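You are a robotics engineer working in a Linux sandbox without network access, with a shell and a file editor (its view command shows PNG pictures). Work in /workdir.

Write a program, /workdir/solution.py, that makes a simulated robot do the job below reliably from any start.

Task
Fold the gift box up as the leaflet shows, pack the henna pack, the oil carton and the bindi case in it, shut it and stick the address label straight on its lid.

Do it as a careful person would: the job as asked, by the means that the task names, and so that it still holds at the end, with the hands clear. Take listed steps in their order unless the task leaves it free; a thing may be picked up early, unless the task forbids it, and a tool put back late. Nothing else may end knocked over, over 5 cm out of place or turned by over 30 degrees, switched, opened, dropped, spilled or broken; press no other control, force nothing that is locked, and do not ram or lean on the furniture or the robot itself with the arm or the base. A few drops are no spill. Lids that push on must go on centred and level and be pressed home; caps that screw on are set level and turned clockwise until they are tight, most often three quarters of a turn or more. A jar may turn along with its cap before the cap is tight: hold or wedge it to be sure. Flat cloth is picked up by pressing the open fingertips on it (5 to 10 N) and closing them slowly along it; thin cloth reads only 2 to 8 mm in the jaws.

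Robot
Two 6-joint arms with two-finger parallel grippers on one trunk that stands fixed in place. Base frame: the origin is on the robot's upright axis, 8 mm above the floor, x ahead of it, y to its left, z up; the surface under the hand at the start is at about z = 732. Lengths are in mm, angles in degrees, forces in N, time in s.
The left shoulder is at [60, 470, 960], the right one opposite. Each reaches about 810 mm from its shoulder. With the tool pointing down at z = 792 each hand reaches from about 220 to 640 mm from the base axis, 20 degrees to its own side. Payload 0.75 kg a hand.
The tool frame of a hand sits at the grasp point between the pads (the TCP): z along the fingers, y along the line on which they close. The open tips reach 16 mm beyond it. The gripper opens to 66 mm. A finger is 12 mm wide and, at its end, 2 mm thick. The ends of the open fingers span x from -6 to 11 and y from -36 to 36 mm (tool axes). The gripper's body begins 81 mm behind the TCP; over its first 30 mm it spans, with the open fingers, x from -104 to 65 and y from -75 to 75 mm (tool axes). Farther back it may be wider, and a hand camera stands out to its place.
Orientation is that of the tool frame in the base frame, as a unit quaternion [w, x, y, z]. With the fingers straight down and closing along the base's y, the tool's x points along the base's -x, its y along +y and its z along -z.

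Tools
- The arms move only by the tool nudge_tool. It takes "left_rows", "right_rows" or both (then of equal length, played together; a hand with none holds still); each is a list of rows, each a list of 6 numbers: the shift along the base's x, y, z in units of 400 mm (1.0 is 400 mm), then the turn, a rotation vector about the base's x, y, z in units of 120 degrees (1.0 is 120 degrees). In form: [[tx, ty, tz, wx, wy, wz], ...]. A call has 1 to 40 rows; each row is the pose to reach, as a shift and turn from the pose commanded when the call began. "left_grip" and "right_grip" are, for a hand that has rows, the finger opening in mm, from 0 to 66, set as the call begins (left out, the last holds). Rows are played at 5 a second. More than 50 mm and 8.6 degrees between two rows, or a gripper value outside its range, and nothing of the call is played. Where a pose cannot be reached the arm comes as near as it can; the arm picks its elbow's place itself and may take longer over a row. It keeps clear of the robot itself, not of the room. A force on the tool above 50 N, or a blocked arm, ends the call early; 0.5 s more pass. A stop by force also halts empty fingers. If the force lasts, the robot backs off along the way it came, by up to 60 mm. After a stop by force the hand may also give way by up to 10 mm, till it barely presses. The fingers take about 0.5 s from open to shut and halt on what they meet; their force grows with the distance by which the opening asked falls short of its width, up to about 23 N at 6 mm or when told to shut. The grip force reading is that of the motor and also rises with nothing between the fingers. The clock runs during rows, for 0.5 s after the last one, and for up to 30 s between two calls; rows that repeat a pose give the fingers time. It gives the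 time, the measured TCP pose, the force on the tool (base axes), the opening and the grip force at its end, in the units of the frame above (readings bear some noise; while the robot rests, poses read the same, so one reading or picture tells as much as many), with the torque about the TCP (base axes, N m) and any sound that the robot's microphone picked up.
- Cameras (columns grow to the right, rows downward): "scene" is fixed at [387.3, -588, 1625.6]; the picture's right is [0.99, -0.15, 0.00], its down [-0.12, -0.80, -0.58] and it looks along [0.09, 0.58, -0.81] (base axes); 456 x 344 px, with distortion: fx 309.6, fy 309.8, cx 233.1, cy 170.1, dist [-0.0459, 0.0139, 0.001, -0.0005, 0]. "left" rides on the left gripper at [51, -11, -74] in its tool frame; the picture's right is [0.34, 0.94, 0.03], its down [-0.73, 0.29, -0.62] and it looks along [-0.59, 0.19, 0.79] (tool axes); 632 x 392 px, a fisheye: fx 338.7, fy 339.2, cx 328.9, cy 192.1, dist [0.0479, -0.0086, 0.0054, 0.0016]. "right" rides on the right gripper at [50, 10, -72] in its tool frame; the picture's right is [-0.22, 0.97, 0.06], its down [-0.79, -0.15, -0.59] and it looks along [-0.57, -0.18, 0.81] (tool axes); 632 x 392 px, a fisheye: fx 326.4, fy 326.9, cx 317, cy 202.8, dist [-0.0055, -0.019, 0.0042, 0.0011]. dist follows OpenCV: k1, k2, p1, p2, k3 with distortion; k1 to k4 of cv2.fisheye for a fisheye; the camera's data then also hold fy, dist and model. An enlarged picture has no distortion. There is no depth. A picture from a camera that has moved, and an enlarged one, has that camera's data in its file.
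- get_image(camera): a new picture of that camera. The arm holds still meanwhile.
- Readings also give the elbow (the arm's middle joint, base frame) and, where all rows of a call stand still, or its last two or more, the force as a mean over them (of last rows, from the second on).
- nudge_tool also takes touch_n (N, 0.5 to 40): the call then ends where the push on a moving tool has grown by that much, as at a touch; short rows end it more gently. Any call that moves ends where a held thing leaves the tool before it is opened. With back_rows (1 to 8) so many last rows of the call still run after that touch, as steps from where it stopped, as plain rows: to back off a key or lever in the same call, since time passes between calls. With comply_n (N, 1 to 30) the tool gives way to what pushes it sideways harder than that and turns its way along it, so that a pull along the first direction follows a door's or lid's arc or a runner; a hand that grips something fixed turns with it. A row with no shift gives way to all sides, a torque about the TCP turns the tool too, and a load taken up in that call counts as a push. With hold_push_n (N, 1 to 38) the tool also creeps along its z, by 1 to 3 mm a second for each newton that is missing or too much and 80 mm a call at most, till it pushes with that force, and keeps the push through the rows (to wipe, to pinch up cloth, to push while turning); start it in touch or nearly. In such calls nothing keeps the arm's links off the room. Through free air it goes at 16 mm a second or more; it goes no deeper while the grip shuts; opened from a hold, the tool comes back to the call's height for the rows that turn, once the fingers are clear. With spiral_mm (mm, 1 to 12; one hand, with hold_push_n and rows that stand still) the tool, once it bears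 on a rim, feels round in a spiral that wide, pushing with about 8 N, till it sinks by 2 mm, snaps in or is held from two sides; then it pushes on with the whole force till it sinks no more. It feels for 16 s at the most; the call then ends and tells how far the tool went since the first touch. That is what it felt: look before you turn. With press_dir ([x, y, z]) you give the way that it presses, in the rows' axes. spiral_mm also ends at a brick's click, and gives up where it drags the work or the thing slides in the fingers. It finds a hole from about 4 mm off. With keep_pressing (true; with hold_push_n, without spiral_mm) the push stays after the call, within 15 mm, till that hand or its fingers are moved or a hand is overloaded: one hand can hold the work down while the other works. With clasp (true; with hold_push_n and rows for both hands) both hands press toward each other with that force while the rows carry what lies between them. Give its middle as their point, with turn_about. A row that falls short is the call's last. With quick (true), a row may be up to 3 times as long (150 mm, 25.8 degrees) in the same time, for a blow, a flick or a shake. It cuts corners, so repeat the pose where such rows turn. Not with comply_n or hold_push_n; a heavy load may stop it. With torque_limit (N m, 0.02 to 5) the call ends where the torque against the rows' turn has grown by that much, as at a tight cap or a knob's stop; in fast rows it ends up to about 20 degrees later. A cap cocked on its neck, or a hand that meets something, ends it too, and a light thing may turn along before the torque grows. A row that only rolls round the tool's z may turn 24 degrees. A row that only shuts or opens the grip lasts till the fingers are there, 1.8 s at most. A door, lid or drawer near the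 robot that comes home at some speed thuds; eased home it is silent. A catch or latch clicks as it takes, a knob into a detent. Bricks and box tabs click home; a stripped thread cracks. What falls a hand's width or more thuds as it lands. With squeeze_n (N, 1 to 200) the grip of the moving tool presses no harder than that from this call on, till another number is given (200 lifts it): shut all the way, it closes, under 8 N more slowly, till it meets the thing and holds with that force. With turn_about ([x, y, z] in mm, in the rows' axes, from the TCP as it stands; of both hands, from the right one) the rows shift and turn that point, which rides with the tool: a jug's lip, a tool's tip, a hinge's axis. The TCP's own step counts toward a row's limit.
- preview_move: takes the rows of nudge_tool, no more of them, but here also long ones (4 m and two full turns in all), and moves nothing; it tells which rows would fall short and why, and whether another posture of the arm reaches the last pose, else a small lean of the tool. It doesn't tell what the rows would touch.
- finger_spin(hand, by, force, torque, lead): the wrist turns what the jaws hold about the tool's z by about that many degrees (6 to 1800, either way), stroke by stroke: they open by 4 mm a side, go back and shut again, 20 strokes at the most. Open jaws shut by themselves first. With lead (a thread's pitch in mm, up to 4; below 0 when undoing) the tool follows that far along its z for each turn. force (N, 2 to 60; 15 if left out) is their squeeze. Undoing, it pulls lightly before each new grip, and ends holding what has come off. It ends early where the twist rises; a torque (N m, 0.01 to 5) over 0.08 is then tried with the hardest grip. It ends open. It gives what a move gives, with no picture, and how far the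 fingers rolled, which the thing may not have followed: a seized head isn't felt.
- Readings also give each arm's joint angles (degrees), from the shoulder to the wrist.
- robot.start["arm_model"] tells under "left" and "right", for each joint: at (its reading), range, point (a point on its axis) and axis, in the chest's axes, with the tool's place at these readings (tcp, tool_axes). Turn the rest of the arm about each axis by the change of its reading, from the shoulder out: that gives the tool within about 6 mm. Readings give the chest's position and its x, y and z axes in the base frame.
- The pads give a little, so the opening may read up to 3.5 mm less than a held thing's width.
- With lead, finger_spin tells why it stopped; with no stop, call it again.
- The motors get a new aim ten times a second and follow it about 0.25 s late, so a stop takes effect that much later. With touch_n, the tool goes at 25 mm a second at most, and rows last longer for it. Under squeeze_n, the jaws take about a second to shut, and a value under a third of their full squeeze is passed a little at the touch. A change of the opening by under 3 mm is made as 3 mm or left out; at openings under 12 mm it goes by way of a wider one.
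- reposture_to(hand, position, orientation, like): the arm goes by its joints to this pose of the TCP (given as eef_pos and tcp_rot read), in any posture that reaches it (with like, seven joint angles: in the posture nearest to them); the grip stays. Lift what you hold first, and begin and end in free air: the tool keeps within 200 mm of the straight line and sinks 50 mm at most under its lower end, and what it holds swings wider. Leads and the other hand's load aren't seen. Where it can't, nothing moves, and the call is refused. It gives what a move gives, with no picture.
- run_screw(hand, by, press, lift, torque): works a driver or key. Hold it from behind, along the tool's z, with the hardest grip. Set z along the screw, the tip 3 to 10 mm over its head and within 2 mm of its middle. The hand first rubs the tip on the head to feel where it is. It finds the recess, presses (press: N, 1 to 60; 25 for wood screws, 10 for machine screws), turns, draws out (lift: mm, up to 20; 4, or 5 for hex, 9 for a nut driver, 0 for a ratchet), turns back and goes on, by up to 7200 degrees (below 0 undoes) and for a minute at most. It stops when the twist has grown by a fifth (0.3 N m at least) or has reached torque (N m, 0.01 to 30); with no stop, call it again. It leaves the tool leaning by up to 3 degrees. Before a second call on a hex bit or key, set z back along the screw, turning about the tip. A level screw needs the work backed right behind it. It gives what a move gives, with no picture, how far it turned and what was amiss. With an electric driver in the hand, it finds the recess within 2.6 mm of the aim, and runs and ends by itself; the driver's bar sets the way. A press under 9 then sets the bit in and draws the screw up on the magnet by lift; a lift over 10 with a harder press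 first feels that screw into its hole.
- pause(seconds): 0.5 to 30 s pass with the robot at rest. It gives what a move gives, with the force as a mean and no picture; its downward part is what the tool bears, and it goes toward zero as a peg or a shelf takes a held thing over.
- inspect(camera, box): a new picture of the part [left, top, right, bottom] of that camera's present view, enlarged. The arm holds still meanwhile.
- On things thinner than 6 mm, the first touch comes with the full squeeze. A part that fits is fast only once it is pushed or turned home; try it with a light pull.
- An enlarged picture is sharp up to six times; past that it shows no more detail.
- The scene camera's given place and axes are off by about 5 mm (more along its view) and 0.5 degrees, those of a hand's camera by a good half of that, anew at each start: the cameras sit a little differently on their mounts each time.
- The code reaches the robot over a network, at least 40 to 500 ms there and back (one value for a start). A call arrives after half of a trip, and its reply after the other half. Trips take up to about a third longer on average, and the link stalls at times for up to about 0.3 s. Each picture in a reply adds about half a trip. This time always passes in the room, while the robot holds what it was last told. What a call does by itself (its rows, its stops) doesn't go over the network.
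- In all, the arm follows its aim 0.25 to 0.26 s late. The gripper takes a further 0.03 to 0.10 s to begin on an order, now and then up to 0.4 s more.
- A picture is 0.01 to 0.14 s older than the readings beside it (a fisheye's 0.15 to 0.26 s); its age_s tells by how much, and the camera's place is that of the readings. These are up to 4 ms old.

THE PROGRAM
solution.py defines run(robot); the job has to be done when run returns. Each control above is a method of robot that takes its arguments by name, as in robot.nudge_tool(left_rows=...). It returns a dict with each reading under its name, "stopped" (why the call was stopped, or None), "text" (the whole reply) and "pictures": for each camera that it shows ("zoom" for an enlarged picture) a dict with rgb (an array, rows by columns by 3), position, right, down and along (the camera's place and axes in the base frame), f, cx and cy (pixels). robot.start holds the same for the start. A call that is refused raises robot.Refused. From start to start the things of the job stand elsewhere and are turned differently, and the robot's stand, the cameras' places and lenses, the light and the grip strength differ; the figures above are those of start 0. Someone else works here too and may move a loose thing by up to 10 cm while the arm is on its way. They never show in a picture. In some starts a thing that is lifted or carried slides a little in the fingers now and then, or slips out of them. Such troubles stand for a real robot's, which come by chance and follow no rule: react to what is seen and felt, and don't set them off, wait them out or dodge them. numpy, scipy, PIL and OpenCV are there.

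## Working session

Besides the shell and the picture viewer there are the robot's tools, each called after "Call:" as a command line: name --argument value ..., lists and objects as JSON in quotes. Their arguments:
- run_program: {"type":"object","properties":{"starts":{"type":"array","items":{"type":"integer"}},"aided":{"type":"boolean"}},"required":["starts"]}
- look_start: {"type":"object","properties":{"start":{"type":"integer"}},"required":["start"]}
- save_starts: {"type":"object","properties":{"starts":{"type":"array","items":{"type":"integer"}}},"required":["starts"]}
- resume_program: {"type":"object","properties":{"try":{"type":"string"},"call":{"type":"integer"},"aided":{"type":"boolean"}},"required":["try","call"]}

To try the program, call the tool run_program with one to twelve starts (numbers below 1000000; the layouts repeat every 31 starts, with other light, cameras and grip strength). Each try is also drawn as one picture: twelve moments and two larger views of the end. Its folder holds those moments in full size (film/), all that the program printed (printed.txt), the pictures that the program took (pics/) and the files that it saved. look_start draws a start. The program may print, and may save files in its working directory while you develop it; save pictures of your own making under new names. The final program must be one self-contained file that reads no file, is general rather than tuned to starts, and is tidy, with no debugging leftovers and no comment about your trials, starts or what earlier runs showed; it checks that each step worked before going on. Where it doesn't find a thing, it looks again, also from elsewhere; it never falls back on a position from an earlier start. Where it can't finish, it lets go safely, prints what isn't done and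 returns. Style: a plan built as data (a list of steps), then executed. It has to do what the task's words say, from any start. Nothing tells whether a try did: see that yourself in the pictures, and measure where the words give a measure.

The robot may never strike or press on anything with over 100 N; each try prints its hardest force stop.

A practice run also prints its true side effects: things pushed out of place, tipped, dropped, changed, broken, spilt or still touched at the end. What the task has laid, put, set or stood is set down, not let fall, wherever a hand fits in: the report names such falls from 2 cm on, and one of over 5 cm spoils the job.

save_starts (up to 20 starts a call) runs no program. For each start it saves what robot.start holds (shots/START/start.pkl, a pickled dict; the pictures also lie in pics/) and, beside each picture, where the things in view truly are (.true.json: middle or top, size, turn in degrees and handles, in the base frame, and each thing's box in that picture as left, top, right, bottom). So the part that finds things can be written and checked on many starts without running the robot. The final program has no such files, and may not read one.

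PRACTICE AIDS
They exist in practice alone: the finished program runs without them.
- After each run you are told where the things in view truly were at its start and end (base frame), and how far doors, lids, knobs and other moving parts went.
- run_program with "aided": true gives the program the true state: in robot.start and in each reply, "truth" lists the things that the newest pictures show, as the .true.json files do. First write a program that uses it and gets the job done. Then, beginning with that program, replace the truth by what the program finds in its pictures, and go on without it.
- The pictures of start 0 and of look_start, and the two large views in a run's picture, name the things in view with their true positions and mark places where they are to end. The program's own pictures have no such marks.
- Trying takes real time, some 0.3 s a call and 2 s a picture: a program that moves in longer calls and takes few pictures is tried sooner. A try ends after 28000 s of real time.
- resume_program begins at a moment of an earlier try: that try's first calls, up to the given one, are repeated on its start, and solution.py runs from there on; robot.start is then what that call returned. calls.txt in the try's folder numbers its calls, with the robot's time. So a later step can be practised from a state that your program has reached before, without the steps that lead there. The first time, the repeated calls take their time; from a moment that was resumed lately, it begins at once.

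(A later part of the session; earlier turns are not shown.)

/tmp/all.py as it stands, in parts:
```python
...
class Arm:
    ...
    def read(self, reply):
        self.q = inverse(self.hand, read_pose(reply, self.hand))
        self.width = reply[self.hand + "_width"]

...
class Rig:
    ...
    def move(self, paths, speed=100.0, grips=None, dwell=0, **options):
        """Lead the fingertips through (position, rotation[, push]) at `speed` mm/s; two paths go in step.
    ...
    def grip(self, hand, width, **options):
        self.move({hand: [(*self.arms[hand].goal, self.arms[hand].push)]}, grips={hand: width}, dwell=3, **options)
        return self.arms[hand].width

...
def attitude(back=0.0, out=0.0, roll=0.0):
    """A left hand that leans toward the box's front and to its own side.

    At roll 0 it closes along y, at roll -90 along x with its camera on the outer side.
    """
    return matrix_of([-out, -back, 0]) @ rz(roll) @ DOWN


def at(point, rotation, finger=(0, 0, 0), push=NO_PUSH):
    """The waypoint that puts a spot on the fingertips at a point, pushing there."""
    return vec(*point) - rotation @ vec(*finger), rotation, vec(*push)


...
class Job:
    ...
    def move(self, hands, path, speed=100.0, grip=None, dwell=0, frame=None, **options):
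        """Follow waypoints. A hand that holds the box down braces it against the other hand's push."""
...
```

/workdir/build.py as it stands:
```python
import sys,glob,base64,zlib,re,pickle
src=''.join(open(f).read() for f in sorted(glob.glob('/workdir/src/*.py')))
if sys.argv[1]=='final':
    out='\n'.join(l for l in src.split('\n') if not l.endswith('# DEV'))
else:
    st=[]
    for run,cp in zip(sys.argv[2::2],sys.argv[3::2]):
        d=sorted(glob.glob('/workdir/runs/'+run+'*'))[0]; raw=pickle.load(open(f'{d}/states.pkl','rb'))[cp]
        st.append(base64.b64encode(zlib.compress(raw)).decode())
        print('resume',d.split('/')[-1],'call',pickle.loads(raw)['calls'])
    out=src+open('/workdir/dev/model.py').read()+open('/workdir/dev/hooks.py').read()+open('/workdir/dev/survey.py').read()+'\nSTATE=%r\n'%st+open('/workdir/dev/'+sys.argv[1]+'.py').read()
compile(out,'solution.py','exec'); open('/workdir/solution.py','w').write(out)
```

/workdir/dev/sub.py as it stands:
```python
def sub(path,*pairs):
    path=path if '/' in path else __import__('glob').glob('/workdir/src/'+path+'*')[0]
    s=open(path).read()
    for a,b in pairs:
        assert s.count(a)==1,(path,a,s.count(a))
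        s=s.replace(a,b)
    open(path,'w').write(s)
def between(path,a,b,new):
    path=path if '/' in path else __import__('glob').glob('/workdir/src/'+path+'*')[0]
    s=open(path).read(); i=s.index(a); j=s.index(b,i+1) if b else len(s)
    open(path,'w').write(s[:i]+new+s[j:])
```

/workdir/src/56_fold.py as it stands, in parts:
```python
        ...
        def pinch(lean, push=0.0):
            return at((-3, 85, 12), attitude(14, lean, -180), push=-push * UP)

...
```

Call:
resume_program --try "069_start4" --call 254 --aided true

```text
start 4: the program ran to its end; ended at 557 s after 16 calls; force stops 0; side effects: bk box left front ear is still touched; bk box left back ear is still touched; picture: runs/070_start4/film.png
truly, at the start (base frame, mm): gift box middle [319.0, -152.0, 733.0], turned -83.0 degrees; henna pack middle [439.0, 193.0, 747.0], turned -153.0 degrees; gift box inside top [323.0, -152.0, 734.0], turned -83.0 degrees; oil carton middle [421.0, 252.0, 751.0], turned 56.0 degrees; bindi case middle [354.0, 344.0, 746.0], turned -85.0 degrees; address label middle [396.0, -400.0, 806.0], turned -120.0 degrees; gift box back wall middle [396.0, -143.0, 733.0], turned to -0.0 degrees (shut 90.0, open 0.0); gift box right back ear middle [407.0, -250.0, 733.0], turned to 0.0 degrees (shut 90.0, open 0.0); gift board middle [404.0, 267.0, 735.0], turned -155.0 degrees; gift box lid middle [472.0, -134.0, 733.0], turned to -0.0 degrees (shut 90.0, open 0.0); gift box right outer wall middle [332.0, -267.0, 733.0], turned to -0.0 degrees (shut 90.0, open 0.0); gift box right lid wing middle [484.0, -230.0, 733.0], turned to 0.0 degrees (shut 90.0, open 0.0); gift box left back ear middle [382.0, -37.0, 733.0], turned to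 0.0 degrees (shut 90.0, open 0.0); gift box right wall top middle [335.0, -296.0, 733.0], turned to -0.0 degrees (shut 90.0, open 0.0); gift box front wall middle [241.0, -161.0, 733.0], turned to 0.0 degrees (shut 90.0, open 0.0); gift box left lid wing middle [462.0, -39.0, 733.0], turned to 0.0 degrees (shut 90.0, open 0.0)
truly, at the end (base frame, mm): gift box middle [379.0, -87.0, 733.0], turned -98.0 degrees; henna pack middle [439.0, 193.0, 747.0], turned -153.0 degrees; gift box inside top [383.0, -87.0, 734.0], turned -98.0 degrees; oil carton middle [421.0, 252.0, 751.0], turned 56.0 degrees; bindi case middle [354.0, 344.0, 746.0], turned -85.0 degrees; address label middle [396.0, -400.0, 806.0], turned -120.0 degrees; gift box right wall top middle [367.0, -171.0, 786.0], turned to 86.8 degrees (shut 90.0, open 0.0); gift box left front ear middle [362.0, -3.0, 757.0], turned to 102.2 degrees (shut 90.0, open 0.0); gift box left back ear middle [419.0, -9.0, 757.0], turned to 95.4 degrees (shut 90.0, open 0.0); gift box right inner wall middle [368.0, -167.0, 760.0], turned to 92.4 degrees (shut 90.0, open 0.0); gift box right outer wall middle [367.0, -174.0, 759.0], turned to 89.5 degrees (shut 90.0, open 0.0); gift box right front ear middle [339.0, -167.0, 757.0], turned to 89.9 degrees (shut 90.0, open 0.0); gift box right lid wing middle [412.0, -188.0, 836.0], turned to -0.8 degrees (shut 90.0, open 0.0); gift box right back ear middle [396.0, -175.0, 757.0], turned to 89.5 degrees (shut 90.0, open 0.0); gift box left lid wing middle [441.0, 2.0, 836.0], turned to -7.9 degrees (shut 90.0, open 0.0); gift box left outer wall middle [395.0, 27.0, 733.0], turned to 0.8 degrees (shut 90.0, open 0.0)
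truly, parts that move: gift box back wall turns from 90 (shut) to 0 (open) degrees: -0 at the start, -0 to 91.6 on the way, 91.5 at the end; gift box right back ear turns from 90 (shut) to 0 (open) degrees: 0 at the start, 0 to 89.9 on the way, 89.5 at the end; gift box lid turns from 90 (shut) to 0 (open) degrees: -0 at the start, -0 to 4.2 on the way, 4.2 at the end; gift box right outer wall turns from 90 (shut) to 0 (open) degrees: -0 at the start, -0 to 91.2 on the way, 89.5 at the end; gift box right lid wing turns from 90 (shut) to 0 (open) degrees: 0 at the start, -0.8 to 0 on the way, -0.8 at the end; gift box left back ear turns from 90 (shut) to 0 (open) degrees: 0 at the start, 0 to 100.9 on the way, 95.4 at the end; gift box right wall top turns from 90 (shut) to 0 (open) degrees: -0 at the start, -0 to 98.2 on the way, 86.8 at the end; gift box front wall turns from 90 (shut) to 0 (open) degrees: 0 at the start, 0 to 92.5 on the way, 91.5 at the end
```

```bash
cd /workdir && ./L 070
```

```text
runs/070_start4
13:54
#255 R [-3 -73 11] e[-0.6 1.1 0.6] F[-2 -4 3] w36 | box[378,-86,733] y-8 t0 F=92 B=91 lid=4 Lfe=100 Lbe=94 Lw=-8 Rfe=95 Rbe=90 Ro=90 Rt=98 Ri=51 
#256 R [-3 -76 10] e[0.1 0.9 0.9] F[-2 -4 3] w29 | Lfe=101 Lbe=95 Lo=1 Rfe=92 Rt=90 Ri=70 
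#257 R [-3 -85 12] e[2 4.6 2.6] F[3 7 -3] w8 | box[380,-83,734] t1 B=92 Lfe=106 Lbe=101 Rfe=90 Rt=66 Ri=114 
#258 R [-3 -85 12] e[2 4.5 2.7] F[2 7 -2] w8 |  
#259 R [-3 -85 12] e[0.6 1.9 1.6] F[2 6 -3] w15 | box[380,-83,733] t0 Rt=69 Ri=111 
#260 R [-3 -85 12] e[0 2.4 0.4] F[3 6 -3] w15 | Ri=110 
#261 R [-3 -85 12] e[-0.1 2.9 0.5] F[3 7 -0] w8 | box[379,-85,733] Lfe=104 Lbe=98 Ri=111 
#262 R [-3 -85 12] e[0.3 1.1 -0.8] F[-2 -4 19] w11 | Rt=76 Ri=104 
#263 R [-3 -85 12] e[0.1 2.2 -0.6] F[2 4 0] w9 | Rt=72 Ri=108 
#264 R [-3 -85 12] e[0.2 1.3 -0.7] F[2 4 -3] w14 | Ri=106 
#265 R [-3 -85 12] e[-0.8 1.2 0.5] F[3 6 -5] w14 | Rt=73 Ri=107 
#266 R [-3 -85 12] e[-0.8 1.6 0.7] F[2 5 0] w9 | box[379,-87,733] Lfe=102 Lbe=96 Rt=74 
#267 R [-3 -85 12] e[-0.5 -0.3 -0.9] F[-5 -8 19] w11 | B=91 Lbe=95 Rt=91 Ri=89 ['heard: click']
#268 R [-3 -85 12] e[-0.6 0.6 -0.9] F[1 4 0] w9 | Rt=87 Ri=93 
#269 R [-3 -85 12] e[0 -0.6 -0.9] F[2 4 -3] w30 | B=92 Ri=92 
#270 R [-3 -85 66] e[-0.7 0.1 -1.4] F[2 5 -3] w30 |  
== checkpoint done call 270 t 557 cpu 0 box[379, -87, 733] y-8 t0 F=92? B=92? lid=4? Lfe=102 Lbe=95 Lw=-8 Rfe=90 Rbe=90 Ro=90 Rt=87 Ri=92
{'right'}
END box[379, -87, 733] y-8 t0 F=92? B=92? lid=4? Lfe=102 Lbe=95 Lw=-8 Rfe=90 Rbe=90 Ro=90 Rt=87 Ri=92
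```

```bash
cd /workdir && python3 - <<'E'
exec(open('/workdir/dev/sub.py').read())
between('56','        for lean in (2, 5, 5, 5):',None,'''        for outward in (3, 5, 6, 6):
            if "click" in heard:
                break
            self.rig.grip(hand, 15)
            self.move(hand, [pinch(outward)], 60, dwell=1)
            self.rig.grip(hand, 0)
            heard += self.move(hand, [pinch(outward, 10), pinch(-10, 20), pinch(-10, 20), pinch(-10, 20), pinch(-10)], 30)
        self.rig.grip(hand, 30)
        self.move(hand, [at((-3, 85, 66), attitude(14, -4, -180))], 80)
        if "click" in heard:
            self.clicked.add(hand)
''')
E
python3 build.py e64 069 254 056_start9 244
```

```text
resume 069_start4 call 254
resume 056_start9 call 244
```

Call:
resume_program --try "056_start9" --call 244 --aided true

```text
start 9: the program ran to its end; ended at 592 s after 13 calls; force stops 0; side effects: bk box left front ear is still touched; bk box left back ear is still touched; picture: runs/071_start9/film.png
truly, at the start (base frame, mm): gift box middle [356.0, 79.0, 750.0], turned -119.0 degrees; henna pack middle [260.0, 308.0, 765.0], turned -14.0 degrees; gift box inside top [360.0, 77.0, 752.0], turned -119.0 degrees; oil carton middle [314.0, 393.0, 767.0], turned -103.0 degrees; bindi case middle [326.0, 472.0, 764.0], turned -25.0 degrees; address label middle [417.0, -300.0, 824.0], turned -65.0 degrees; gift box right outer wall middle [301.0, -22.0, 750.0], turned to -0.0 degrees (shut 90.0, open 0.0); gift box right wall top middle [287.0, -48.0, 750.0], turned to -0.0 degrees (shut 90.0, open 0.0); gift box right front ear middle [238.0, 22.0, 750.0], turned to -0.0 degrees (shut 90.0, open 0.0); gift box right inner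 wall middle [273.0, -74.0, 750.0], turned to 0.0 degrees (shut 90.0, open 0.0); gift box right back ear middle [372.0, -52.0, 750.0], turned to 0.0 degrees (shut 90.0, open 0.0); gift box front wall middle [288.0, 116.0, 750.0], turned to 0.0 degrees (shut 90.0, open 0.0); gift box back wall middle [425.0, 42.0, 750.0], turned to -0.0 degrees (shut 90.0, open 0.0); gift board middle [287.0, 398.0, 752.0], turned 172.0 degrees; gift box right lid wing middle [446.0, -80.0, 750.0], turned to 0.0 degrees (shut 90.0, open 0.0); gift box lid middle [492.0, 5.0, 750.0], turned to -0.0 degrees (shut 90.0, open 0.0)
truly, at the end (base frame, mm): gift box middle [383.0, 44.0, 751.0], turned -97.0 degrees; henna pack middle [260.0, 308.0, 765.0], turned -14.0 degrees; gift box inside top [387.0, 43.0, 752.0], turned -97.0 degrees; oil carton middle [314.0, 393.0, 767.0], turned -103.0 degrees; bindi case middle [326.0, 472.0, 764.0], turned -25.0 degrees; address label middle [417.0, -300.0, 824.0], turned -65.0 degrees; gift box right wall top middle [372.0, -40.0, 805.0], turned to 83.4 degrees (shut 90.0, open 0.0); gift box left front ear middle [365.0, 128.0, 775.0], turned to 100.7 degrees (shut 90.0, open 0.0); gift box left back ear middle [422.0, 125.0, 775.0], turned to 88.9 degrees (shut 90.0, open 0.0); gift box right inner wall middle [372.0, -37.0, 779.0], turned to 95.7 degrees (shut 90.0, open 0.0); gift box right outer wall middle [372.0, -44.0, 778.0], turned to 90.3 degrees (shut 90.0, open 0.0); gift box right front ear middle [344.0, -37.0, 776.0], turned to 90.0 degrees (shut 90.0, open 0.0); gift box right lid wing middle [423.0, -58.0, 855.0], turned to -10.5 degrees (shut 90.0, open 0.0); gift box right back ear middle [400.0, -44.0, 776.0], turned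 to 89.7 degrees (shut 90.0, open 0.0); gift box left lid wing middle [445.0, 133.0, 854.0], turned to -1.5 degrees (shut 90.0, open 0.0); gift box left outer wall middle [398.0, 158.0, 751.0], turned to 1.4 degrees (shut 90.0, open 0.0)
truly, parts that move: gift box right outer wall turns from 90 (shut) to 0 (open) degrees: -0 at the start, -0 to 90.5 on the way, 90.3 at the end; gift box right wall top turns from 90 (shut) to 0 (open) degrees: -0 at the start, -0.7 to 83.9 on the way, 83.4 at the end; gift box right front ear turns from 90 (shut) to 0 (open) degrees: -0 at the start, -6.8 to 162.2 on the way, 90 at the end; gift box right inner wall turns from 90 (shut) to 0 (open) degrees: 0 at the start, 0 to 111.9 on the way, 95.7 at the end; gift box right back ear turns from 90 (shut) to 0 (open) degrees: 0 at the start, -5.4 to 147.4 on the way, 89.7 at the end; gift box front wall turns from 90 (shut) to 0 (open) degrees: 0 at the start, 0 to 137.9 on the way, 91.5 at the end; gift box back wall turns from 90 (shut) to 0 (open) degrees: -0 at the start, -0 to 111.4 on the way, 91.5 at the end; gift box right lid wing turns from 90 (shut) to 0 (open) degrees: 0 at the start, -23.1 to 0 on the way, -10.5 at the end
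```

```bash
cd /workdir && ./L 071
```

```text
runs/071_start9
14:05
#245 R [-3 -73 11] e[1.6 -0.8 5.3] F[-4 -9 7] w36 | box[383,42,750] y-7 t0 F=92 B=92 Lfe=101 Lbe=88 Lt=1 Lw=-2 Rfe=94 Rbe=89 Ro=88 Rt=79 Ri=69 Rw=-10 
#246 R [-3 -76 10] e[2.1 -0.8 4.6] F[-3 -8 2] w29 | box[383,43,750] Lbe=89 Rfe=91 Rt=77 Ri=81 
#247 R [-3 -85 12] e[2.7 0.1 3.3] F[3 7 -0] w9 | Lo=1 Rfe=90 Rbe=90 Ro=90 Rt=68 Ri=112 
#248 R [-3 -85 12] e[2.5 0.5 3.4] F[2 4 -4] w15 | Ri=108 
#249 R [-3 -85 12] e[0.7 2.4 3.2] F[4 8 -4] w15 | Rt=67 Ri=106 
#250 R [-3 -85 12] e[0.6 0.9 2.8] F[3 8 -0] w9 | box[383,44,750] Rt=69 Ri=111 
#251 R [-3 -85 12] e[0.9 0.2 5.4] F[-3 -5 -0] w10 | box[383,44,752] t1 Lo=1 Rt=74 Ri=106 
#252 R [-3 -85 12] e[1.5 1.3 6.6] F[-1 -3 -2] w15 | box[383,44,751] Ri=105 
#253 R [-3 -85 12] e[0.7 1.2 2.9] F[3 7 -2] w15 | box[383,44,750] t0 
#254 R [-3 -85 12] e[0.7 1.5 3 ] F[3 8 -0] w9 | Ri=106 
#255 R [-3 -85 12] e[1 0.7 5.4] F[1 1 0] w10 | box[383,44,752] t1 Lo=2 Rt=84 Ri=97 ['heard: click']
#256 R [-3 -85 12] e[0.8 2.6 6 ] F[2 4 -2] w30 | box[383,44,751] t0 Rt=83 Ri=96 
#257 R [-3 -85 66] e[-0.3 1.6 3.4] F[3 8 -1] w30 | Lo=1 
== checkpoint done call 257 t 592 cpu 0 box[383, 44, 751] y-7 t0 F=92? B=92? Lfe=101 Lbe=89 Lo=1 Lt=1? Lw=-2 Rfe=90 Rbe=90 Ro=90 Rt=83 Ri=96 Rw=-10
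{'right'}
END box[383, 44, 751] y-7 t0 F=92? B=92? Lfe=101 Lbe=89 Lo=1 Lt=1? Lw=-2 Rfe=90 Rbe=90 Ro=90 Rt=83 Ri=96 Rw=-10
```

```bash
cd /workdir && python3 - <<'E'
exec(open('/workdir/dev/sub.py').read())
sub('56',('pinch(-10, 20), pinch(-10)], 30)','pinch(-10, 20), pinch(-10, 5)], 30)'))
E
python3 build.py full 069 s12 056_start9 s11 056_start2 s12
```

```text
resume 069_start4 call 243
resume 056_start9 call 212
resume 056_start2 call 231
```

Call:
resume_program --try "069_start4" --call 243 --aided true

```text
start 4: the program ran to its end; ended at 1241 s after 378 calls; force stops 0; side effects: none; picture: runs/072_start4/film.png
truly, at the start (base frame, mm): gift box middle [319.0, -152.0, 733.0], turned -83.0 degrees; henna pack middle [439.0, 193.0, 747.0], turned -153.0 degrees; gift box inside top [323.0, -152.0, 734.0], turned -83.0 degrees; oil carton middle [421.0, 252.0, 751.0], turned 56.0 degrees; bindi case middle [354.0, 344.0, 746.0], turned -85.0 degrees; address label middle [396.0, -400.0, 806.0], turned -120.0 degrees; gift box back wall middle [396.0, -143.0, 733.0], turned to -0.0 degrees (shut 90.0, open 0.0); gift box right back ear middle [407.0, -250.0, 733.0], turned to 0.0 degrees (shut 90.0, open 0.0); gift board middle [404.0, 267.0, 735.0], turned -155.0 degrees; gift box lid middle [472.0, -134.0, 733.0], turned to -0.0 degrees (shut 90.0, open 0.0); gift box right outer wall middle [332.0, -267.0, 733.0], turned to -0.0 degrees (shut 90.0, open 0.0); gift box right lid wing middle [484.0, -230.0, 733.0], turned to 0.0 degrees (shut 90.0, open 0.0); gift box left back ear middle [382.0, -37.0, 733.0], turned to 0.0 degrees (shut 90.0, open 0.0); gift box right wall top middle [335.0, -296.0, 733.0], turned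 to -0.0 degrees (shut 90.0, open 0.0); gift box front wall middle [241.0, -161.0, 733.0], turned to 0.0 degrees (shut 90.0, open 0.0); gift box left lid wing middle [462.0, -39.0, 733.0], turned to 0.0 degrees (shut 90.0, open 0.0)
truly, at the end (base frame, mm): gift box middle [234.0, 3.0, 733.0], turned -91.0 degrees; henna pack middle [269.0, 2.0, 743.0], turned 89.0 degrees; gift box inside top [238.0, 2.0, 734.0], turned -91.0 degrees; oil carton middle [235.0, -35.0, 746.0], turned 93.0 degrees; bindi case middle [219.0, 41.0, 741.0], turned 177.0 degrees; address label middle [396.0, -400.0, 806.0], turned -120.0 degrees; gift box right lid wing middle [261.0, -85.0, 834.0], turned to 59.5 degrees (shut 90.0, open 0.0); gift box left lid wing middle [265.0, 88.0, 834.0], turned to 60.7 degrees (shut 90.0, open 0.0); gift box right wall top middle [232.0, -83.0, 786.0], turned to 89.9 degrees (shut 90.0, open 0.0); gift box left wall top middle [236.0, 88.0, 786.0], turned to 82.4 degrees (shut 90.0, open 0.0); gift box right outer wall middle [232.0, -86.0, 759.0], turned to 89.5 degrees (shut 90.0, open 0.0); gift box right inner wall middle [232.0, -79.0, 760.0], turned to 89.3 degrees (shut 90.0, open 0.0); gift box left outer wall middle [236.0, 91.0, 759.0], turned to 89.5 degrees (shut 90.0, open 0.0); gift box left inner wall middle [236.0, 84.0, 761.0], turned to 96.8 degrees (shut 90.0, open 0.0); gift box right front ear middle [203.0, -82.0, 758.0], turned to 89.4 degrees (shut 90.0, open 0.0); gift box left front ear middle [207.0, 88.0, 758.0], turned to 89.4 degrees (shut 90.0, open 0.0)
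truly, parts that move: gift box back wall turns from 90 (shut) to 0 (open) degrees: -0 at the start, -0 to 91.6 on the way, 90.9 at the end; gift box right back ear turns from 90 (shut) to 0 (open) degrees: 0 at the start, 0 to 89.9 on the way, 89.4 at the end; gift box lid turns from 90 (shut) to 0 (open) degrees: -0 at the start, -0.9 to 6 on the way, 5.8 at the end; gift box right outer wall turns from 90 (shut) to 0 (open) degrees: -0 at the start, -0 to 91.2 on the way, 89.5 at the end; gift box right lid wing turns from 90 (shut) to 0 (open) degrees: 0 at the start, -1 to 103.8 on the way, 59.5 at the end; gift box left back ear turns from 90 (shut) to 0 (open) degrees: 0 at the start, 0 to 99.4 on the way, 89.4 at the end; gift box right wall top turns from 90 (shut) to 0 (open) degrees: -0 at the start, -0 to 98.2 on the way, 89.9 at the end; gift box front wall turns from 90 (shut) to 0 (open) degrees: 0 at the start, 0 to 91.6 on the way, 89.5 at the end
Trouble at 'pack the oil carton': the oil carton is nowhere to be seen.
FAILED 22 its check failed
```

```bash
cd /workdir && cat > R <<'E'
#!/bin/bash
# step summary of a run
/workdir/S $1 "^(####|CHECK|FAILED|<.*Failed|.*Failed:|.*Error|  seen|  found|  packed|  label|  in hand|  lid|  place|  hover)" ${2:-170}
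E
chmod +x R; ./R 072
```

```text
== 072_start4 s22 call 560 t 1096 cpu 23
#### 12 roll in the right side wall
  seen [381. -92.] -8.2 err [-1.2 -0.7] -0.1 lid 9/4 Lw 0/-8 Ro 90/90
#### 13 make room to fold the left side wall
  seen [381. -92.] -8.1 err [-1.  -0.5] 0.0 lid 8/4 Lw 0/-8
  place [ 363.   -100.    732.62] 4 cost 7 now 58
  seen [ 364. -102.] 3.7 err [-1.1 -0.7] -0.1 Lw 0/-8
  place [ 363.   -100.    732.62] 4 cost 7 now 12
#### 14 raise the left side wall
  seen [ 372. -105.] 2.5 err [-1.  0.] -0.2 lid 8/4 Lw 0/-8 Lo 53/49
#### 15 roll in the left side wall
  seen [ 385. -110.] 3.5 err [-1.1 -0.1] -0.5 lid 9/4 Lw 0/-8 Lo 92/90 Lt 90/82 Li 90/97
#### 16 make room to pack
  seen [ 385. -110.] 3.3 err [-1.  -0.3] -0.7 lid 9/4 Lw 0/-8 Lt 90/82 Li 90/97
  place [375.     0.   732.62] 0 cost 0 now 239
  seen [376.  -1.] 0.1 err [-0.7 -0.5] -0.1 lid 9/4 Lw 0/-8 Lt 90/82 Li 90/97
  place [375.     0.   732.62] 0 cost 0 now 0
#### 17 pack the henna pack
  found henna pack err [ 1.6 -0.9  0.9] -0.2 [-2.  -0.6 -0.1]
  hover [-2.14 -0.56  0.  ] 0.6455696202531646
  packed henna pack 0.6618464961067854
#### 18 pack the oil carton
<run_path>.Failed: the oil carton is nowhere to be seen
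  packed oil carton 0.0
  packed oil carton 0.0
  packed oil carton 0.0
CHECK FAILED pack the oil carton
  found oil carton err [-0.8  2.2 -0.4] 0.5 [-3.  -3.1 -1.8]
  hover [ 0.33 -1.63  0.  ] 0.5945945945945946
  packed oil carton 1.182104599873976
#### 19 pack the bindi case
  found bindi case err [-0.3 -2.4 -0.8] 0.4 [-0.6  0.7 -3.7]
  hover [ 0.74 -1.67 -0.  ] 0.8518518518518519
  packed bindi case 0.6816239316239316
#### 20 make room to shut the lid
  seen [380.  -0.] 0.1 err [-1.  0.] -0.2 lid 8/3 Lw 0/-8 Lt 90/82 Li 90/97
  place [375.     0.   732.62] 0 cost 0 now 0
  place [375.     0.   732.62] 0 cost 0 now 0
#### 21 bend the lid's wings
  seen [386.   2.] -0.7 err [-0.9 -0.6] 0.0 Lw 44/51 Lt 90/82 Li 90/97 Rw 48/49
#### 22 crease the lid's wings
  seen [339.  -0.] -0.2 err [-0.4 -0.1] 0.0 Lw 57/61 Lt 90/82 Li 90/97 Rw 58/60
CHECK FAILED crease the lid's wings
  seen [289.   7.] 3.6 err [-0.9 -0.8] 0.2 Lw 60/61 Lt 90/82 Li 90/97 Rw 58/60
CHECK FAILED crease the lid's wings
  seen [239.  -3.] -1.4 err [-0.2 -1.6] 0.3 Lw 60/61 Lt 90/82 Li 90/97 Rw 57/60
CHECK FAILED crease the lid's wings
FAILED 22 Traceback (most recent call last):
<run_path>.Failed: its check failed
14:18
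```

```bash
cd /workdir && ./V 072 14 15 200 | grep -v "|  *$" | head -50; ./V 072 21 22 220 | head -42
```

```text
#### 14 raise the left side wall
#306 R [-3 -85 20] e[-2.2 0.6 -1.7] F[0 0 3] w8 | box[361,-96,733] Ri=91 
#307 R [4 -85 33] e[-0.4 0.1 -0.7] F[-4 -3 1] w8 | box[365,-96,746] t15 
#308 L [-18 172 16] e[0.1 0.6 -0.9] F[1 -0 2] w66 | box[365,-97,746] Lfe=96 
#309 L [-18 162 14] e[-0.4 -1.9 0.6] F[-2 5 2] w66 | box[366,-97,746] 
#310 R [-3 -85 17] e[2.7 -1.9 1 ] F[4 1 24] w8 | box[367,-98,733] y3 t0 Lo=7 Lt=4 Li=3 
#311 L [-18 44 107] e[0.1 4.9 -0.7] F[-6 15 4] w66 R [-3 -85 17] e[2.9 -2.2 0.9] F[1 -1 23] w8 | Lt=6 Li=4 Ri=90 
#313 L [-16 139 134] e[-0.9 0.6 -0.4] F[3 -7 -2] w66 R [-3 -85 17] e[3.3 -2.8 0.9] F[3 3 26] w8 | box[368,-99,733] B=90 Li=1 Rt=91 
#314 R [0 -88 18] e[-0.6 -0.4 0.3] F[-1 -1 -1] w8 | box[368,-100,733] 
#315 R [0 -88 18] e[-0.7 -0.5 0.3] F[-2 -1 -1] w26 | Rfe=89 Rt=89 
  seen [ 372. -105.] 2.5 err [-1.  0.] -0.2 lid 8/4 Lw 0/-8 Lo 53/49
== checkpoint s15 call 325 t 656 cpu 6 box[368, -100, 733] y3 t0 F=91? B=90? lid=4? Lfe=96 Lbe=90? Lo=49 Li=1 Lw=-8 Rfe=89 Rbe=89? Ro=90 Rt=89 Ri=90
#### 15 roll in the left side wall
#326 R [-15 -175 125] e[0.4 -0.3 -1 ] F[-4 -1 -1] w66 | Lo=49 
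#329 R [-3 -85 12] e[-1.5 -0.1 -0.7] F[-2 -1 6] w8 | box[367,-101,733] Rfe=90 Rt=90 Ri=91 
#332 L [-3 125 97] e[2.5 2.2 -1 ] F[-2 7 1] w0 R [-3 -85 9] e[-1.1 -0.3 2.1] F[1 2 24] w8 | Lo=70 Lt=2 Li=2 
#333 L [-2 122 94] e[2 1.1 -0 ] F[-3 7 1] w52 R [-3 -85 9] e[-1.1 -0.3 2.1] F[-0 1 25] w8 | Lo=84 Lt=4 Li=3 
#334 L [-2 76 34] e[5.8 -0.1 5.9] F[1 -1 7] w52 R [-3 -85 9] e[6.4 -13.4 1 ] F[1 -4 26] w8 | box[379,-114,733] y1 Lo=88 Lt=99 Li=18 Rt=93 Ri=88 
#335 L [-3 70 35] e[2.5 -0.3 1.8] F[-2 7 4] w42 R [-3 -85 9] e[4.4 -10.8 0.9] F[-1 -3 27] w8 | box[376,-111,733] y2 Lfe=89 Li=26 Ri=87 
#336 L [-3 73 26] e[1 -3.3 3.3] F[-2 5 5] w36 R [-3 -85 9] e[4.5 -10.6 0.9] F[1 -3 27] w8 | Lbe=89 Lt=98 Li=44 
#338 R [1 -96 10] e[0.2 0.2 0.2] F[-1 -1 -1] w26 | box[375,-104,733] y1 Li=38 Rfe=89 Rt=92 Ri=88 
#339 R [1 -96 75] e[-0.5 0.3 -0.5] F[-1 1 -4] w27 | box[374,-112,748] t10 Li=47 
#340 R [1 -96 75] e[-0.6 0 -0.1] F[-1 2 -4] w27 | y2 Li=48 
#341 R [-15 -175 125] e[0.4 0.1 0.5] F[5 2 -2] w26 | box[374,-103,733] t0 Lt=96 Li=39 
#342 L [-3 73 11] e[1.1 0.7 0.5] F[-4 9 3] w36 | box[376,-99,733] Lo=89 Lt=98 Li=50 
#343 L [-3 76 10] e[0.8 -0.4 0.9] F[-3 11 2] w30 | box[377,-100,733] Li=59 
#344 L [-3 85 12] e[0.6 -2.3 2 ] F[3 -9 -1] w9 | box[377,-102,734] y3 t1 Lfe=90 Lbe=90 Lo=90 Lt=68 Li=112 
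#345 L [-3 85 12] e[-0.2 -1.8 2.1] F[-3 7 1] w15 | box[376,-100,733] y2 t0 Lfe=89 Lbe=89 Lo=89 Lt=72 Li=102 
#346 L [-3 85 12] e[0.9 1.1 -0.8] F[4 -8 -4] w15 | box[377,-96,733] Lt=73 Li=100 
#347 L [-3 85 12] e[0.7 1.3 -0.7] F[4 -8 -0] w8 | box[379,-98,737] y3 t3 Lfe=90 Lbe=90 Lo=90 Lt=72 Li=108 
#348 L [-3 85 12] e[1.1 -2.5 3 ] F[2 -3 2] w9 | box[381,-102,735] y4 t1 Lt=84 Li=97 ['heard: click']
#349 L [-3 85 12] e[1.2 -3.3 4.5] F[-1 2 0] w30 | box[381,-105,733] t0 Lbe=89 Lt=82 
  seen [ 385. -110.] 3.5 err [-1.1 -0.1] -0.5 lid 9/4 Lw 0/-8 Lo 92/90 Lt 90/82 Li 90/97
== checkpoint s16 call 359 t 721 cpu 9 box[381, -105, 733] y4 t0 F=91? B=90? lid=4? Lfe=90 Lbe=89? Lo=90 Lt=82 Li=97 Lw=-8 Rfe=89 Rbe=89? Ro=90 Rt=92 Ri=88
#### 21 bend the lid's wings
#537 L [20 150 180] e[-0.2 0.5 -1.8] F[-4 2 -1] w66 R [20 -150 180] e[0.3 -2.3 -0.1] F[-4 -3 0] w66 |  
#538 L [49 119 165] e[-2.6 -0.5 -2.2] F[-4 4 -0] w40 |  
#539 L [52 101 119] e[-1.4 1.7 -1.5] F[-5 3 -0] w40 |  
#540 L [52 101 119] e[-0.5 0.3 -1.8] F[-4 4 1] w2 | box[381,3,733] y3 lid=4 Lw=-2 
#541 R [49 -119 165] e[-2.2 -0.2 0.9] F[-5 -4 -1] w40 |  
#542 R [52 -101 119] e[0.1 -1.3 0.6] F[-4 -4 -0] w40 |  
#543 R [52 -101 119] e[1.2 -0.9 0.5] F[-2 -3 1] w2 | box[379,4,733] y1 
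#544 L [29 70 117] e[-0.8 0.1 -1.3] F[-3 6 0] w2 | box[379,5,733] Lw=105 
#546 L [34 92 118] e[0.7 0.2 -1.8] F[4 -5 -2] w2 | box[380,6,733] y0 Lw=51 Rw=-1 
#547 R [29 -70 117] e[-1.7 1.1 1 ] F[-4 -6 -0] w2 | box[380,7,733] y-1 Lw=52 Rw=104 
#549 R [34 -92 118] e[0 1.1 0.4] F[4 6 -1] w2 | box[381,7,733] y0 Lw=51 Rw=49 
#550 L [34 92 118] e[1.9 1.3 -1.5] F[0 -1 1] w20 R [34 -92 118] e[0.3 0.2 0.5] F[3 5 -2] w20 |  
#551 L [17 104 163] e[1.6 0.1 -0.8] F[4 -5 -1] w20 R [17 -104 163] e[-0.7 -0.6 -1.5] F[4 4 -0] w20 |  
#552 L [30 160 170] e[0.6 0.4 -1.4] F[-5 2 0] w20 R [30 -160 170] e[0.3 -1.5 0.5] F[-6 -3 0] w20 |  
  seen [386.   2.] -0.7 err [-0.9 -0.6] 0.0 Lw 44/51 Lt 90/82 Li 90/97 Rw 48/49
== checkpoint s22 call 560 t 1096 cpu 23 box[381, 7, 733] y0 t0 F=89? B=89? lid=4? Lfe=89 Lbe=89? Lo=90 Lt=82 Li=97 Lw=51 Rfe=89 Rbe=89? Ro=90 Rt=90 Ri=89 Rw=49
#### 22 crease the lid's wings
#561 L [30 160 170] e[-0.7 0.3 -1.7] F[-5 3 1] w66 R [30 -160 170] e[0.6 -2.3 -0.8] F[-4 -3 0] w66 |  
#562 L [41 126 125] e[1.3 0.5 -1.7] F[-1 0 2] w36 R [41 -126 125] e[-0.2 -0 -0.5] F[2 1 1] w36 |  
#563 L [38 68 113] e[0.8 0.3 -1.2] F[-4 2 3] w36 R [38 -68 113] e[0.5 -0.4 0.9] F[-5 -2 2] w36 | box[350,7,733] y-1 lid=6 Lw=61 Rw=60 
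#564 L [36 62 113] e[0.5 -0 -1.6] F[-4 3 2] w26 R [36 -62 113] e[-0.1 -0.1 1.4] F[-4 -3 2] w26 | box[349,7,733] 
#565 L [38 58 113] e[0.9 -0.1 -1 ] F[-4 3 2] w22 R [38 -58 113] e[-0.6 0.2 1.5] F[-3 -3 2] w22 |  
#566 L [41 54 113] e[-0.2 0.5 -1.2] F[-4 2 2] w17 R [41 -54 113] e[-0.2 -0.8 1.1] F[-5 -3 1] w17 | B=91 
#568 L [35 62 113] e[-1 -0.3 -1.7] F[5 -3 -3] w50 R [35 -62 113] e[0.7 -1.6 -0.9] F[5 3 -3] w50 | box[333,5,733] y0 
#569 L [31 114 128] e[-0.2 0.3 0.2] F[4 -2 -3] w50 R [31 -114 128] e[0.2 -0.6 -0.8] F[4 2 -2] w50 |  
  seen [339.  -0.] -0.2 err [-0.4 -0.1] 0.0 Lw 57/61 Lt 90/82 Li 90/97 Rw 58/60
CHECK FAILED crease the lid's wings
#581 L [30 160 170] e[-0.9 0.3 -1.8] F[-4 2 0] w66 R [30 -160 170] e[-0.2 0.4 -0.5] F[-4 -3 0] w66 | F=90 
#582 L [37 126 124] e[-0.1 0.6 -2.7] F[1 -1 3] w36 R [37 -126 124] e[-0.8 -0.6 0.1] F[1 1 2] w36 |  
#583 L [35 68 112] e[1.3 0.9 -0.5] F[-3 4 3] w36 R [35 -68 112] e[0.1 -0.1 0.3] F[-3 -3 2] w36 | box[300,12,733] y3 
#584 L [33 62 112] e[1 1.1 -1.3] F[-3 3 2] w26 R [33 -62 112] e[-0.3 -0.3 -0.3] F[-3 -3 1] w26 | box[299,12,733] 
#585 L [34 58 112] e[0.1 0.5 -1.6] F[-4 3 2] w22 R [34 -58 112] e[-0.1 0.7 -0.3] F[-3 -3 2] w22 |  
#586 L [37 54 112] e[0.5 0.3 -1 ] F[-4 3 2] w17 R [37 -54 112] e[-0.3 0.2 0.1] F[-3 -3 2] w17 |  
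#588 L [31 62 112] e[-0.3 -0.2 -0.6] F[4 -2 -4] w50 R [31 -62 112] e[-0.8 -0.4 -1.5] F[5 3 -3] w50 | box[284,13,733] y4 
#589 L [27 114 127] e[1.1 -0.6 0.4] F[3 -2 -4] w50 R [27 -114 127] e[-0.6 -0.2 -1.4] F[3 3 -3] w50 |  
  seen [289.   7.] 3.6 err [-0.9 -0.8] 0.2 Lw 60/61 Lt 90/82 Li 90/97 Rw 58/60
CHECK FAILED crease the lid's wings
#601 L [30 160 170] e[0.4 -0.7 -0.4] F[-1 0 -3] w66 R [30 -160 170] e[-0.9 -1 -1.4] F[-3 -1 -0] w66 |  
#602 L [37 126 124] e[-0.4 1.3 -2.6] F[1 1 2] w36 R [37 -126 124] e[-1.6 -1.1 -1.5] F[1 -0 3] w36 |  
#603 L [35 68 112] e[1.1 0.5 -1.1] F[-2 4 3] w36 R [35 -68 112] e[-0.9 -0.1 0.4] F[-3 -3 2] w36 | box[249,5,733] y-1 
#604 L [33 62 112] e[0.7 0.4 -1.7] F[-1 3 3] w26 R [33 -62 112] e[-1.3 -0.4 0.6] F[-3 -2 2] w26 |  
```

```bash
cd /workdir && cat src/38_things.py; cat src/35_model.py
```

```text
# ---------------------------------------------------------------- the gifts, their board and the label

HENNA, OIL, BINDI, BOARD, LABEL = "henna pack", "oil carton", "bindi case", "gift board", "address label"
FEEDER_HEIGHT, BOARD_RIM = 75.0, 7.0
USUAL_SIZES = {HENNA: vec(124, 29, 17), OIL: vec(69, 23, 22), BINDI: vec(48, 39, 16), BOARD: vec(226, 145, 8), LABEL: vec(78, 55, 0.2)}
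CORNERS = np.array(list(itertools.product((-0.5, 0.5), repeat=3)))


@functools.lru_cache(maxsize=40)
def shade(view, name):
    """An image that is higher on a thing than around it; NaN on the robot."""
    levels = np.log(view.smooth() + 12)
    if name != LABEL:
        levels = cv2.morphologyEx(levels, cv2.MORPH_OPEN, np.ones((5, 5)))
    red, blue = levels[..., 0] - levels[..., 1], levels[..., 2] - levels[..., 1]
    image = {HENNA: np.clip(2 * np.minimum(0.02 - red, -0.1 - blue), 0, 0.3),
             BINDI: np.clip(red - 0.35, 0, 0.3),
             OIL: np.clip(np.minimum(-0.45 - blue, 0.9 - 3 * np.abs(red - 0.22)), 0, 0.3),
             BOARD: 0.5 * levels[..., 2] - levels[..., 0], LABEL: 0.25 * levels[..., 2]}[name]
    image = cv2.morphologyEx(image, cv2.MORPH_CLOSE, np.ones((5, 5)))
    return np.where(view.fingers | (view.dark() & (name == BOARD)), np.nan, image)


class Block:
    """A thing with square corners: its pose, with x along its longest side, and its size."""

    def __init__(self, name, pose, size):
        self.name, self.pose, self.size = name, pose, size

    @property
    def corners(self):
        return apply(self.pose, CORNERS * self.size)

    def changed(self, x):
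        """Shifted, turned and grown in its own axes; it grows upward from where it rests."""
        return Block(self.name, compose(self.pose, (x[:3] + x[8] / 2 * UP, matrix_of(x[3:6]))), self.size + x[6:])

    def outline(self, view):
        """Points on its outline in a view, as blends of its corners, and the outward normals there."""
        pixels = view.project(self.corners)
        hull = cv2.convexHull(pixels.astype(np.float32), returnPoints=False)[:, 0]
        blends, normals = [], []
        for i, j in zip(hull, np.roll(hull, -1)):
            side = pixels[j] - pixels[i]
            for share in np.linspace(0, 1, int(np.clip(np.linalg.norm(side) / 5, 2, 24)) + 1)[1:-1]:
                blends.append(np.eye(8)[i] * (1 - share) + np.eye(8)[j] * share)
                normals.append(unit(vec(side[1], -side[0])))
        return np.reshape(blends, (-1, 8)), np.reshape(normals, (-1, 2))


def search_block(views, name, size, bottom, near, radius):
    """The likeliest place of a thing that rests at a height."""
    outline = both_halves([(-size[0] / 2, size[1] / 2), (size[0] / 2, size[1] / 2)])
    top, rotation = search_outline([(view, shade(view, name)) for view in views], outline, bottom + size[2],
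                                   range(-90, 90, 5), 2 + size[1] / 75, 1.3, near, radius)
    return Block(name, (top - size[2] / 2 * UP, rotation), size)


def fit_block(views, guess, spread, reaches=(18, 12, 8, 5, 4)):
    """Fit a thing to its outline in the views; gives it and, for each view, the share of the outline that agrees."""
    x, spread = np.zeros(9), vec(*spread)
    for reach in reaches:
        matches, block = [], guess.changed(x * spread)
        for view in views:
            blends, normals = block.outline(view)
            pixels = view.project(blends @ block.corners)
            shift, strength = steepest_drop(shade(view, guess.name), pixels, normals, reach)
            found = strength > 0.008
            matches.append((view, blends[found], (pixels + normals * shift[:, None])[found], normals[found], len(found)))

        def misses(x):
            corners = guess.changed(x * spread).corners
            return [np.sum((view.project(blends @ corners) - target) * normals, 1) for view, blends, target, normals, _ in matches]

        x = least_squares(lambda x: np.concatenate(misses(x) + [x] * 4), x, loss="cauchy", f_scale=max(1, reach / 4), max_nfev=8).x
    return guess.changed(x * spread), vec(*(np.sum(np.abs(miss) < 2.5) / match[-1] for miss, match in zip(misses(x), matches)))


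def match_block(views, name, table, near):
    """A thing near a place, if two views bear it out. A gift may also lie off its board, or on its side."""
    size, board = USUAL_SIZES[name], USUAL_SIZES[BOARD][2]
    ways = {BOARD: [(size, 0)], LABEL: [(size, FEEDER_HEIGHT)]}.get(name, itertools.product((size, size[[0, 2, 1]]), (board, 0)))
    spread = (8, 8, 2, 0.01, 0.01, 8, 0.5, 0.5, 0.01) if name == LABEL else (6, 6, 0.01, 0.01, 0.01, 8, *(size * (0.05, 0.04, 0.02)))
    found = []
    for rank, (size, bottom) in enumerate(ways):
        block, shares = fit_block(views, search_block(views, name, size, table + bottom, near, 110), spread)
        found.append((np.sort(shares)[-2:].mean() - 0.08 * rank, block))
    share, block = max(found, key=lambda entry: entry[0])
    log('  match', name, np.array([f[0] for f in found]), block.pose[0], block.size)  # DEV
    return block if share > 0.55 else None


# ---------------------------------------------------------------- the box as hinged panels

def both_halves(half):
    return half + [(x, -y) for x, y in half[::-1]]


def list_panels():
    """Name: (parent, a point on its crease, the way it lies from there when flat, its flat outline)."""
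    ear = [(54.3, 85), (101.6, 85), (100, 106.7), (85.9, 131.4), (58.3, 131.4), (54.3, 127.4)]
    wing = [(105.8, 77), (108.8, 88.5), (118, 100), (133, 111.8), (148.5, 120), (181.5, 120), (196.1, 77)]
    panels = {
        "floor": (None, None, None, both_halves([(-51.6, 88.3), (51.6, 88.3)])),
        "front": ("floor", (-51.6, 0), (-1, 0), both_halves([(-94.2, 3), (-98.5, 8.4), (-103.7, 10), (-103.7, 85), (-51.6, 85)])),
        "back": ("floor", (51.6, 0), (1, 0), both_halves([(51.6, 85), (104.6, 85)])),
        "lid": ("back", (104.6, 0), (1, 0), both_halves([(104.6, 77), (202.6, 77)])),
        "flap": ("lid", (202.6, 0), (1, 0), both_halves([(202.6, 72), (229, 72), (236.5, 70), (242.8, 65.3), (247.2, 59), (249.2, 51.7)]))}
    for side, s in SIDE.items():
        for name, parent, y, outline in (
                ("front ear", "front", 85, [(-x, y) for x, y in ear]),
                ("back ear", "back", 85, ear),
                ("wing", "lid", 77, wing),
                ("outer", "floor", 88.3, [(-52.3, 88.3), (52.3, 88.3), (52.3, 141.4), (-52.3, 141.4)]),
                ("top", side + " outer", 141.4, [(-48.4, 141.4), (48.4, 141.4), (48, 147.9), (-48, 147.9)]),
                ("inner", side + " top", 147.9, [(-48, 147.9), (48, 147.9), (45.4, 197.5), (-45.4, 197.5)])):
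            panels[f"{side} {name}"] = parent, (0, s * y), (0, s), [(x, s * y) for x, y in outline]
    return panels


PANELS = list_panels()


def panel_poses(angles):
    """For each panel, the pose that takes it from the flat blank to its place in the box's frame."""
    poses = {"floor": (np.zeros(3), np.eye(3))}
    for name, (parent, point, flat, _) in list(PANELS.items())[1:]:
        turn, pivot = matrix_of(angles.get(name, 0.0) * vec(flat[1], -flat[0], 0)), vec(*point, CARD / 2)
        poses[name] = compose(poses[parent], (pivot - turn @ pivot, turn))
    return poses
```

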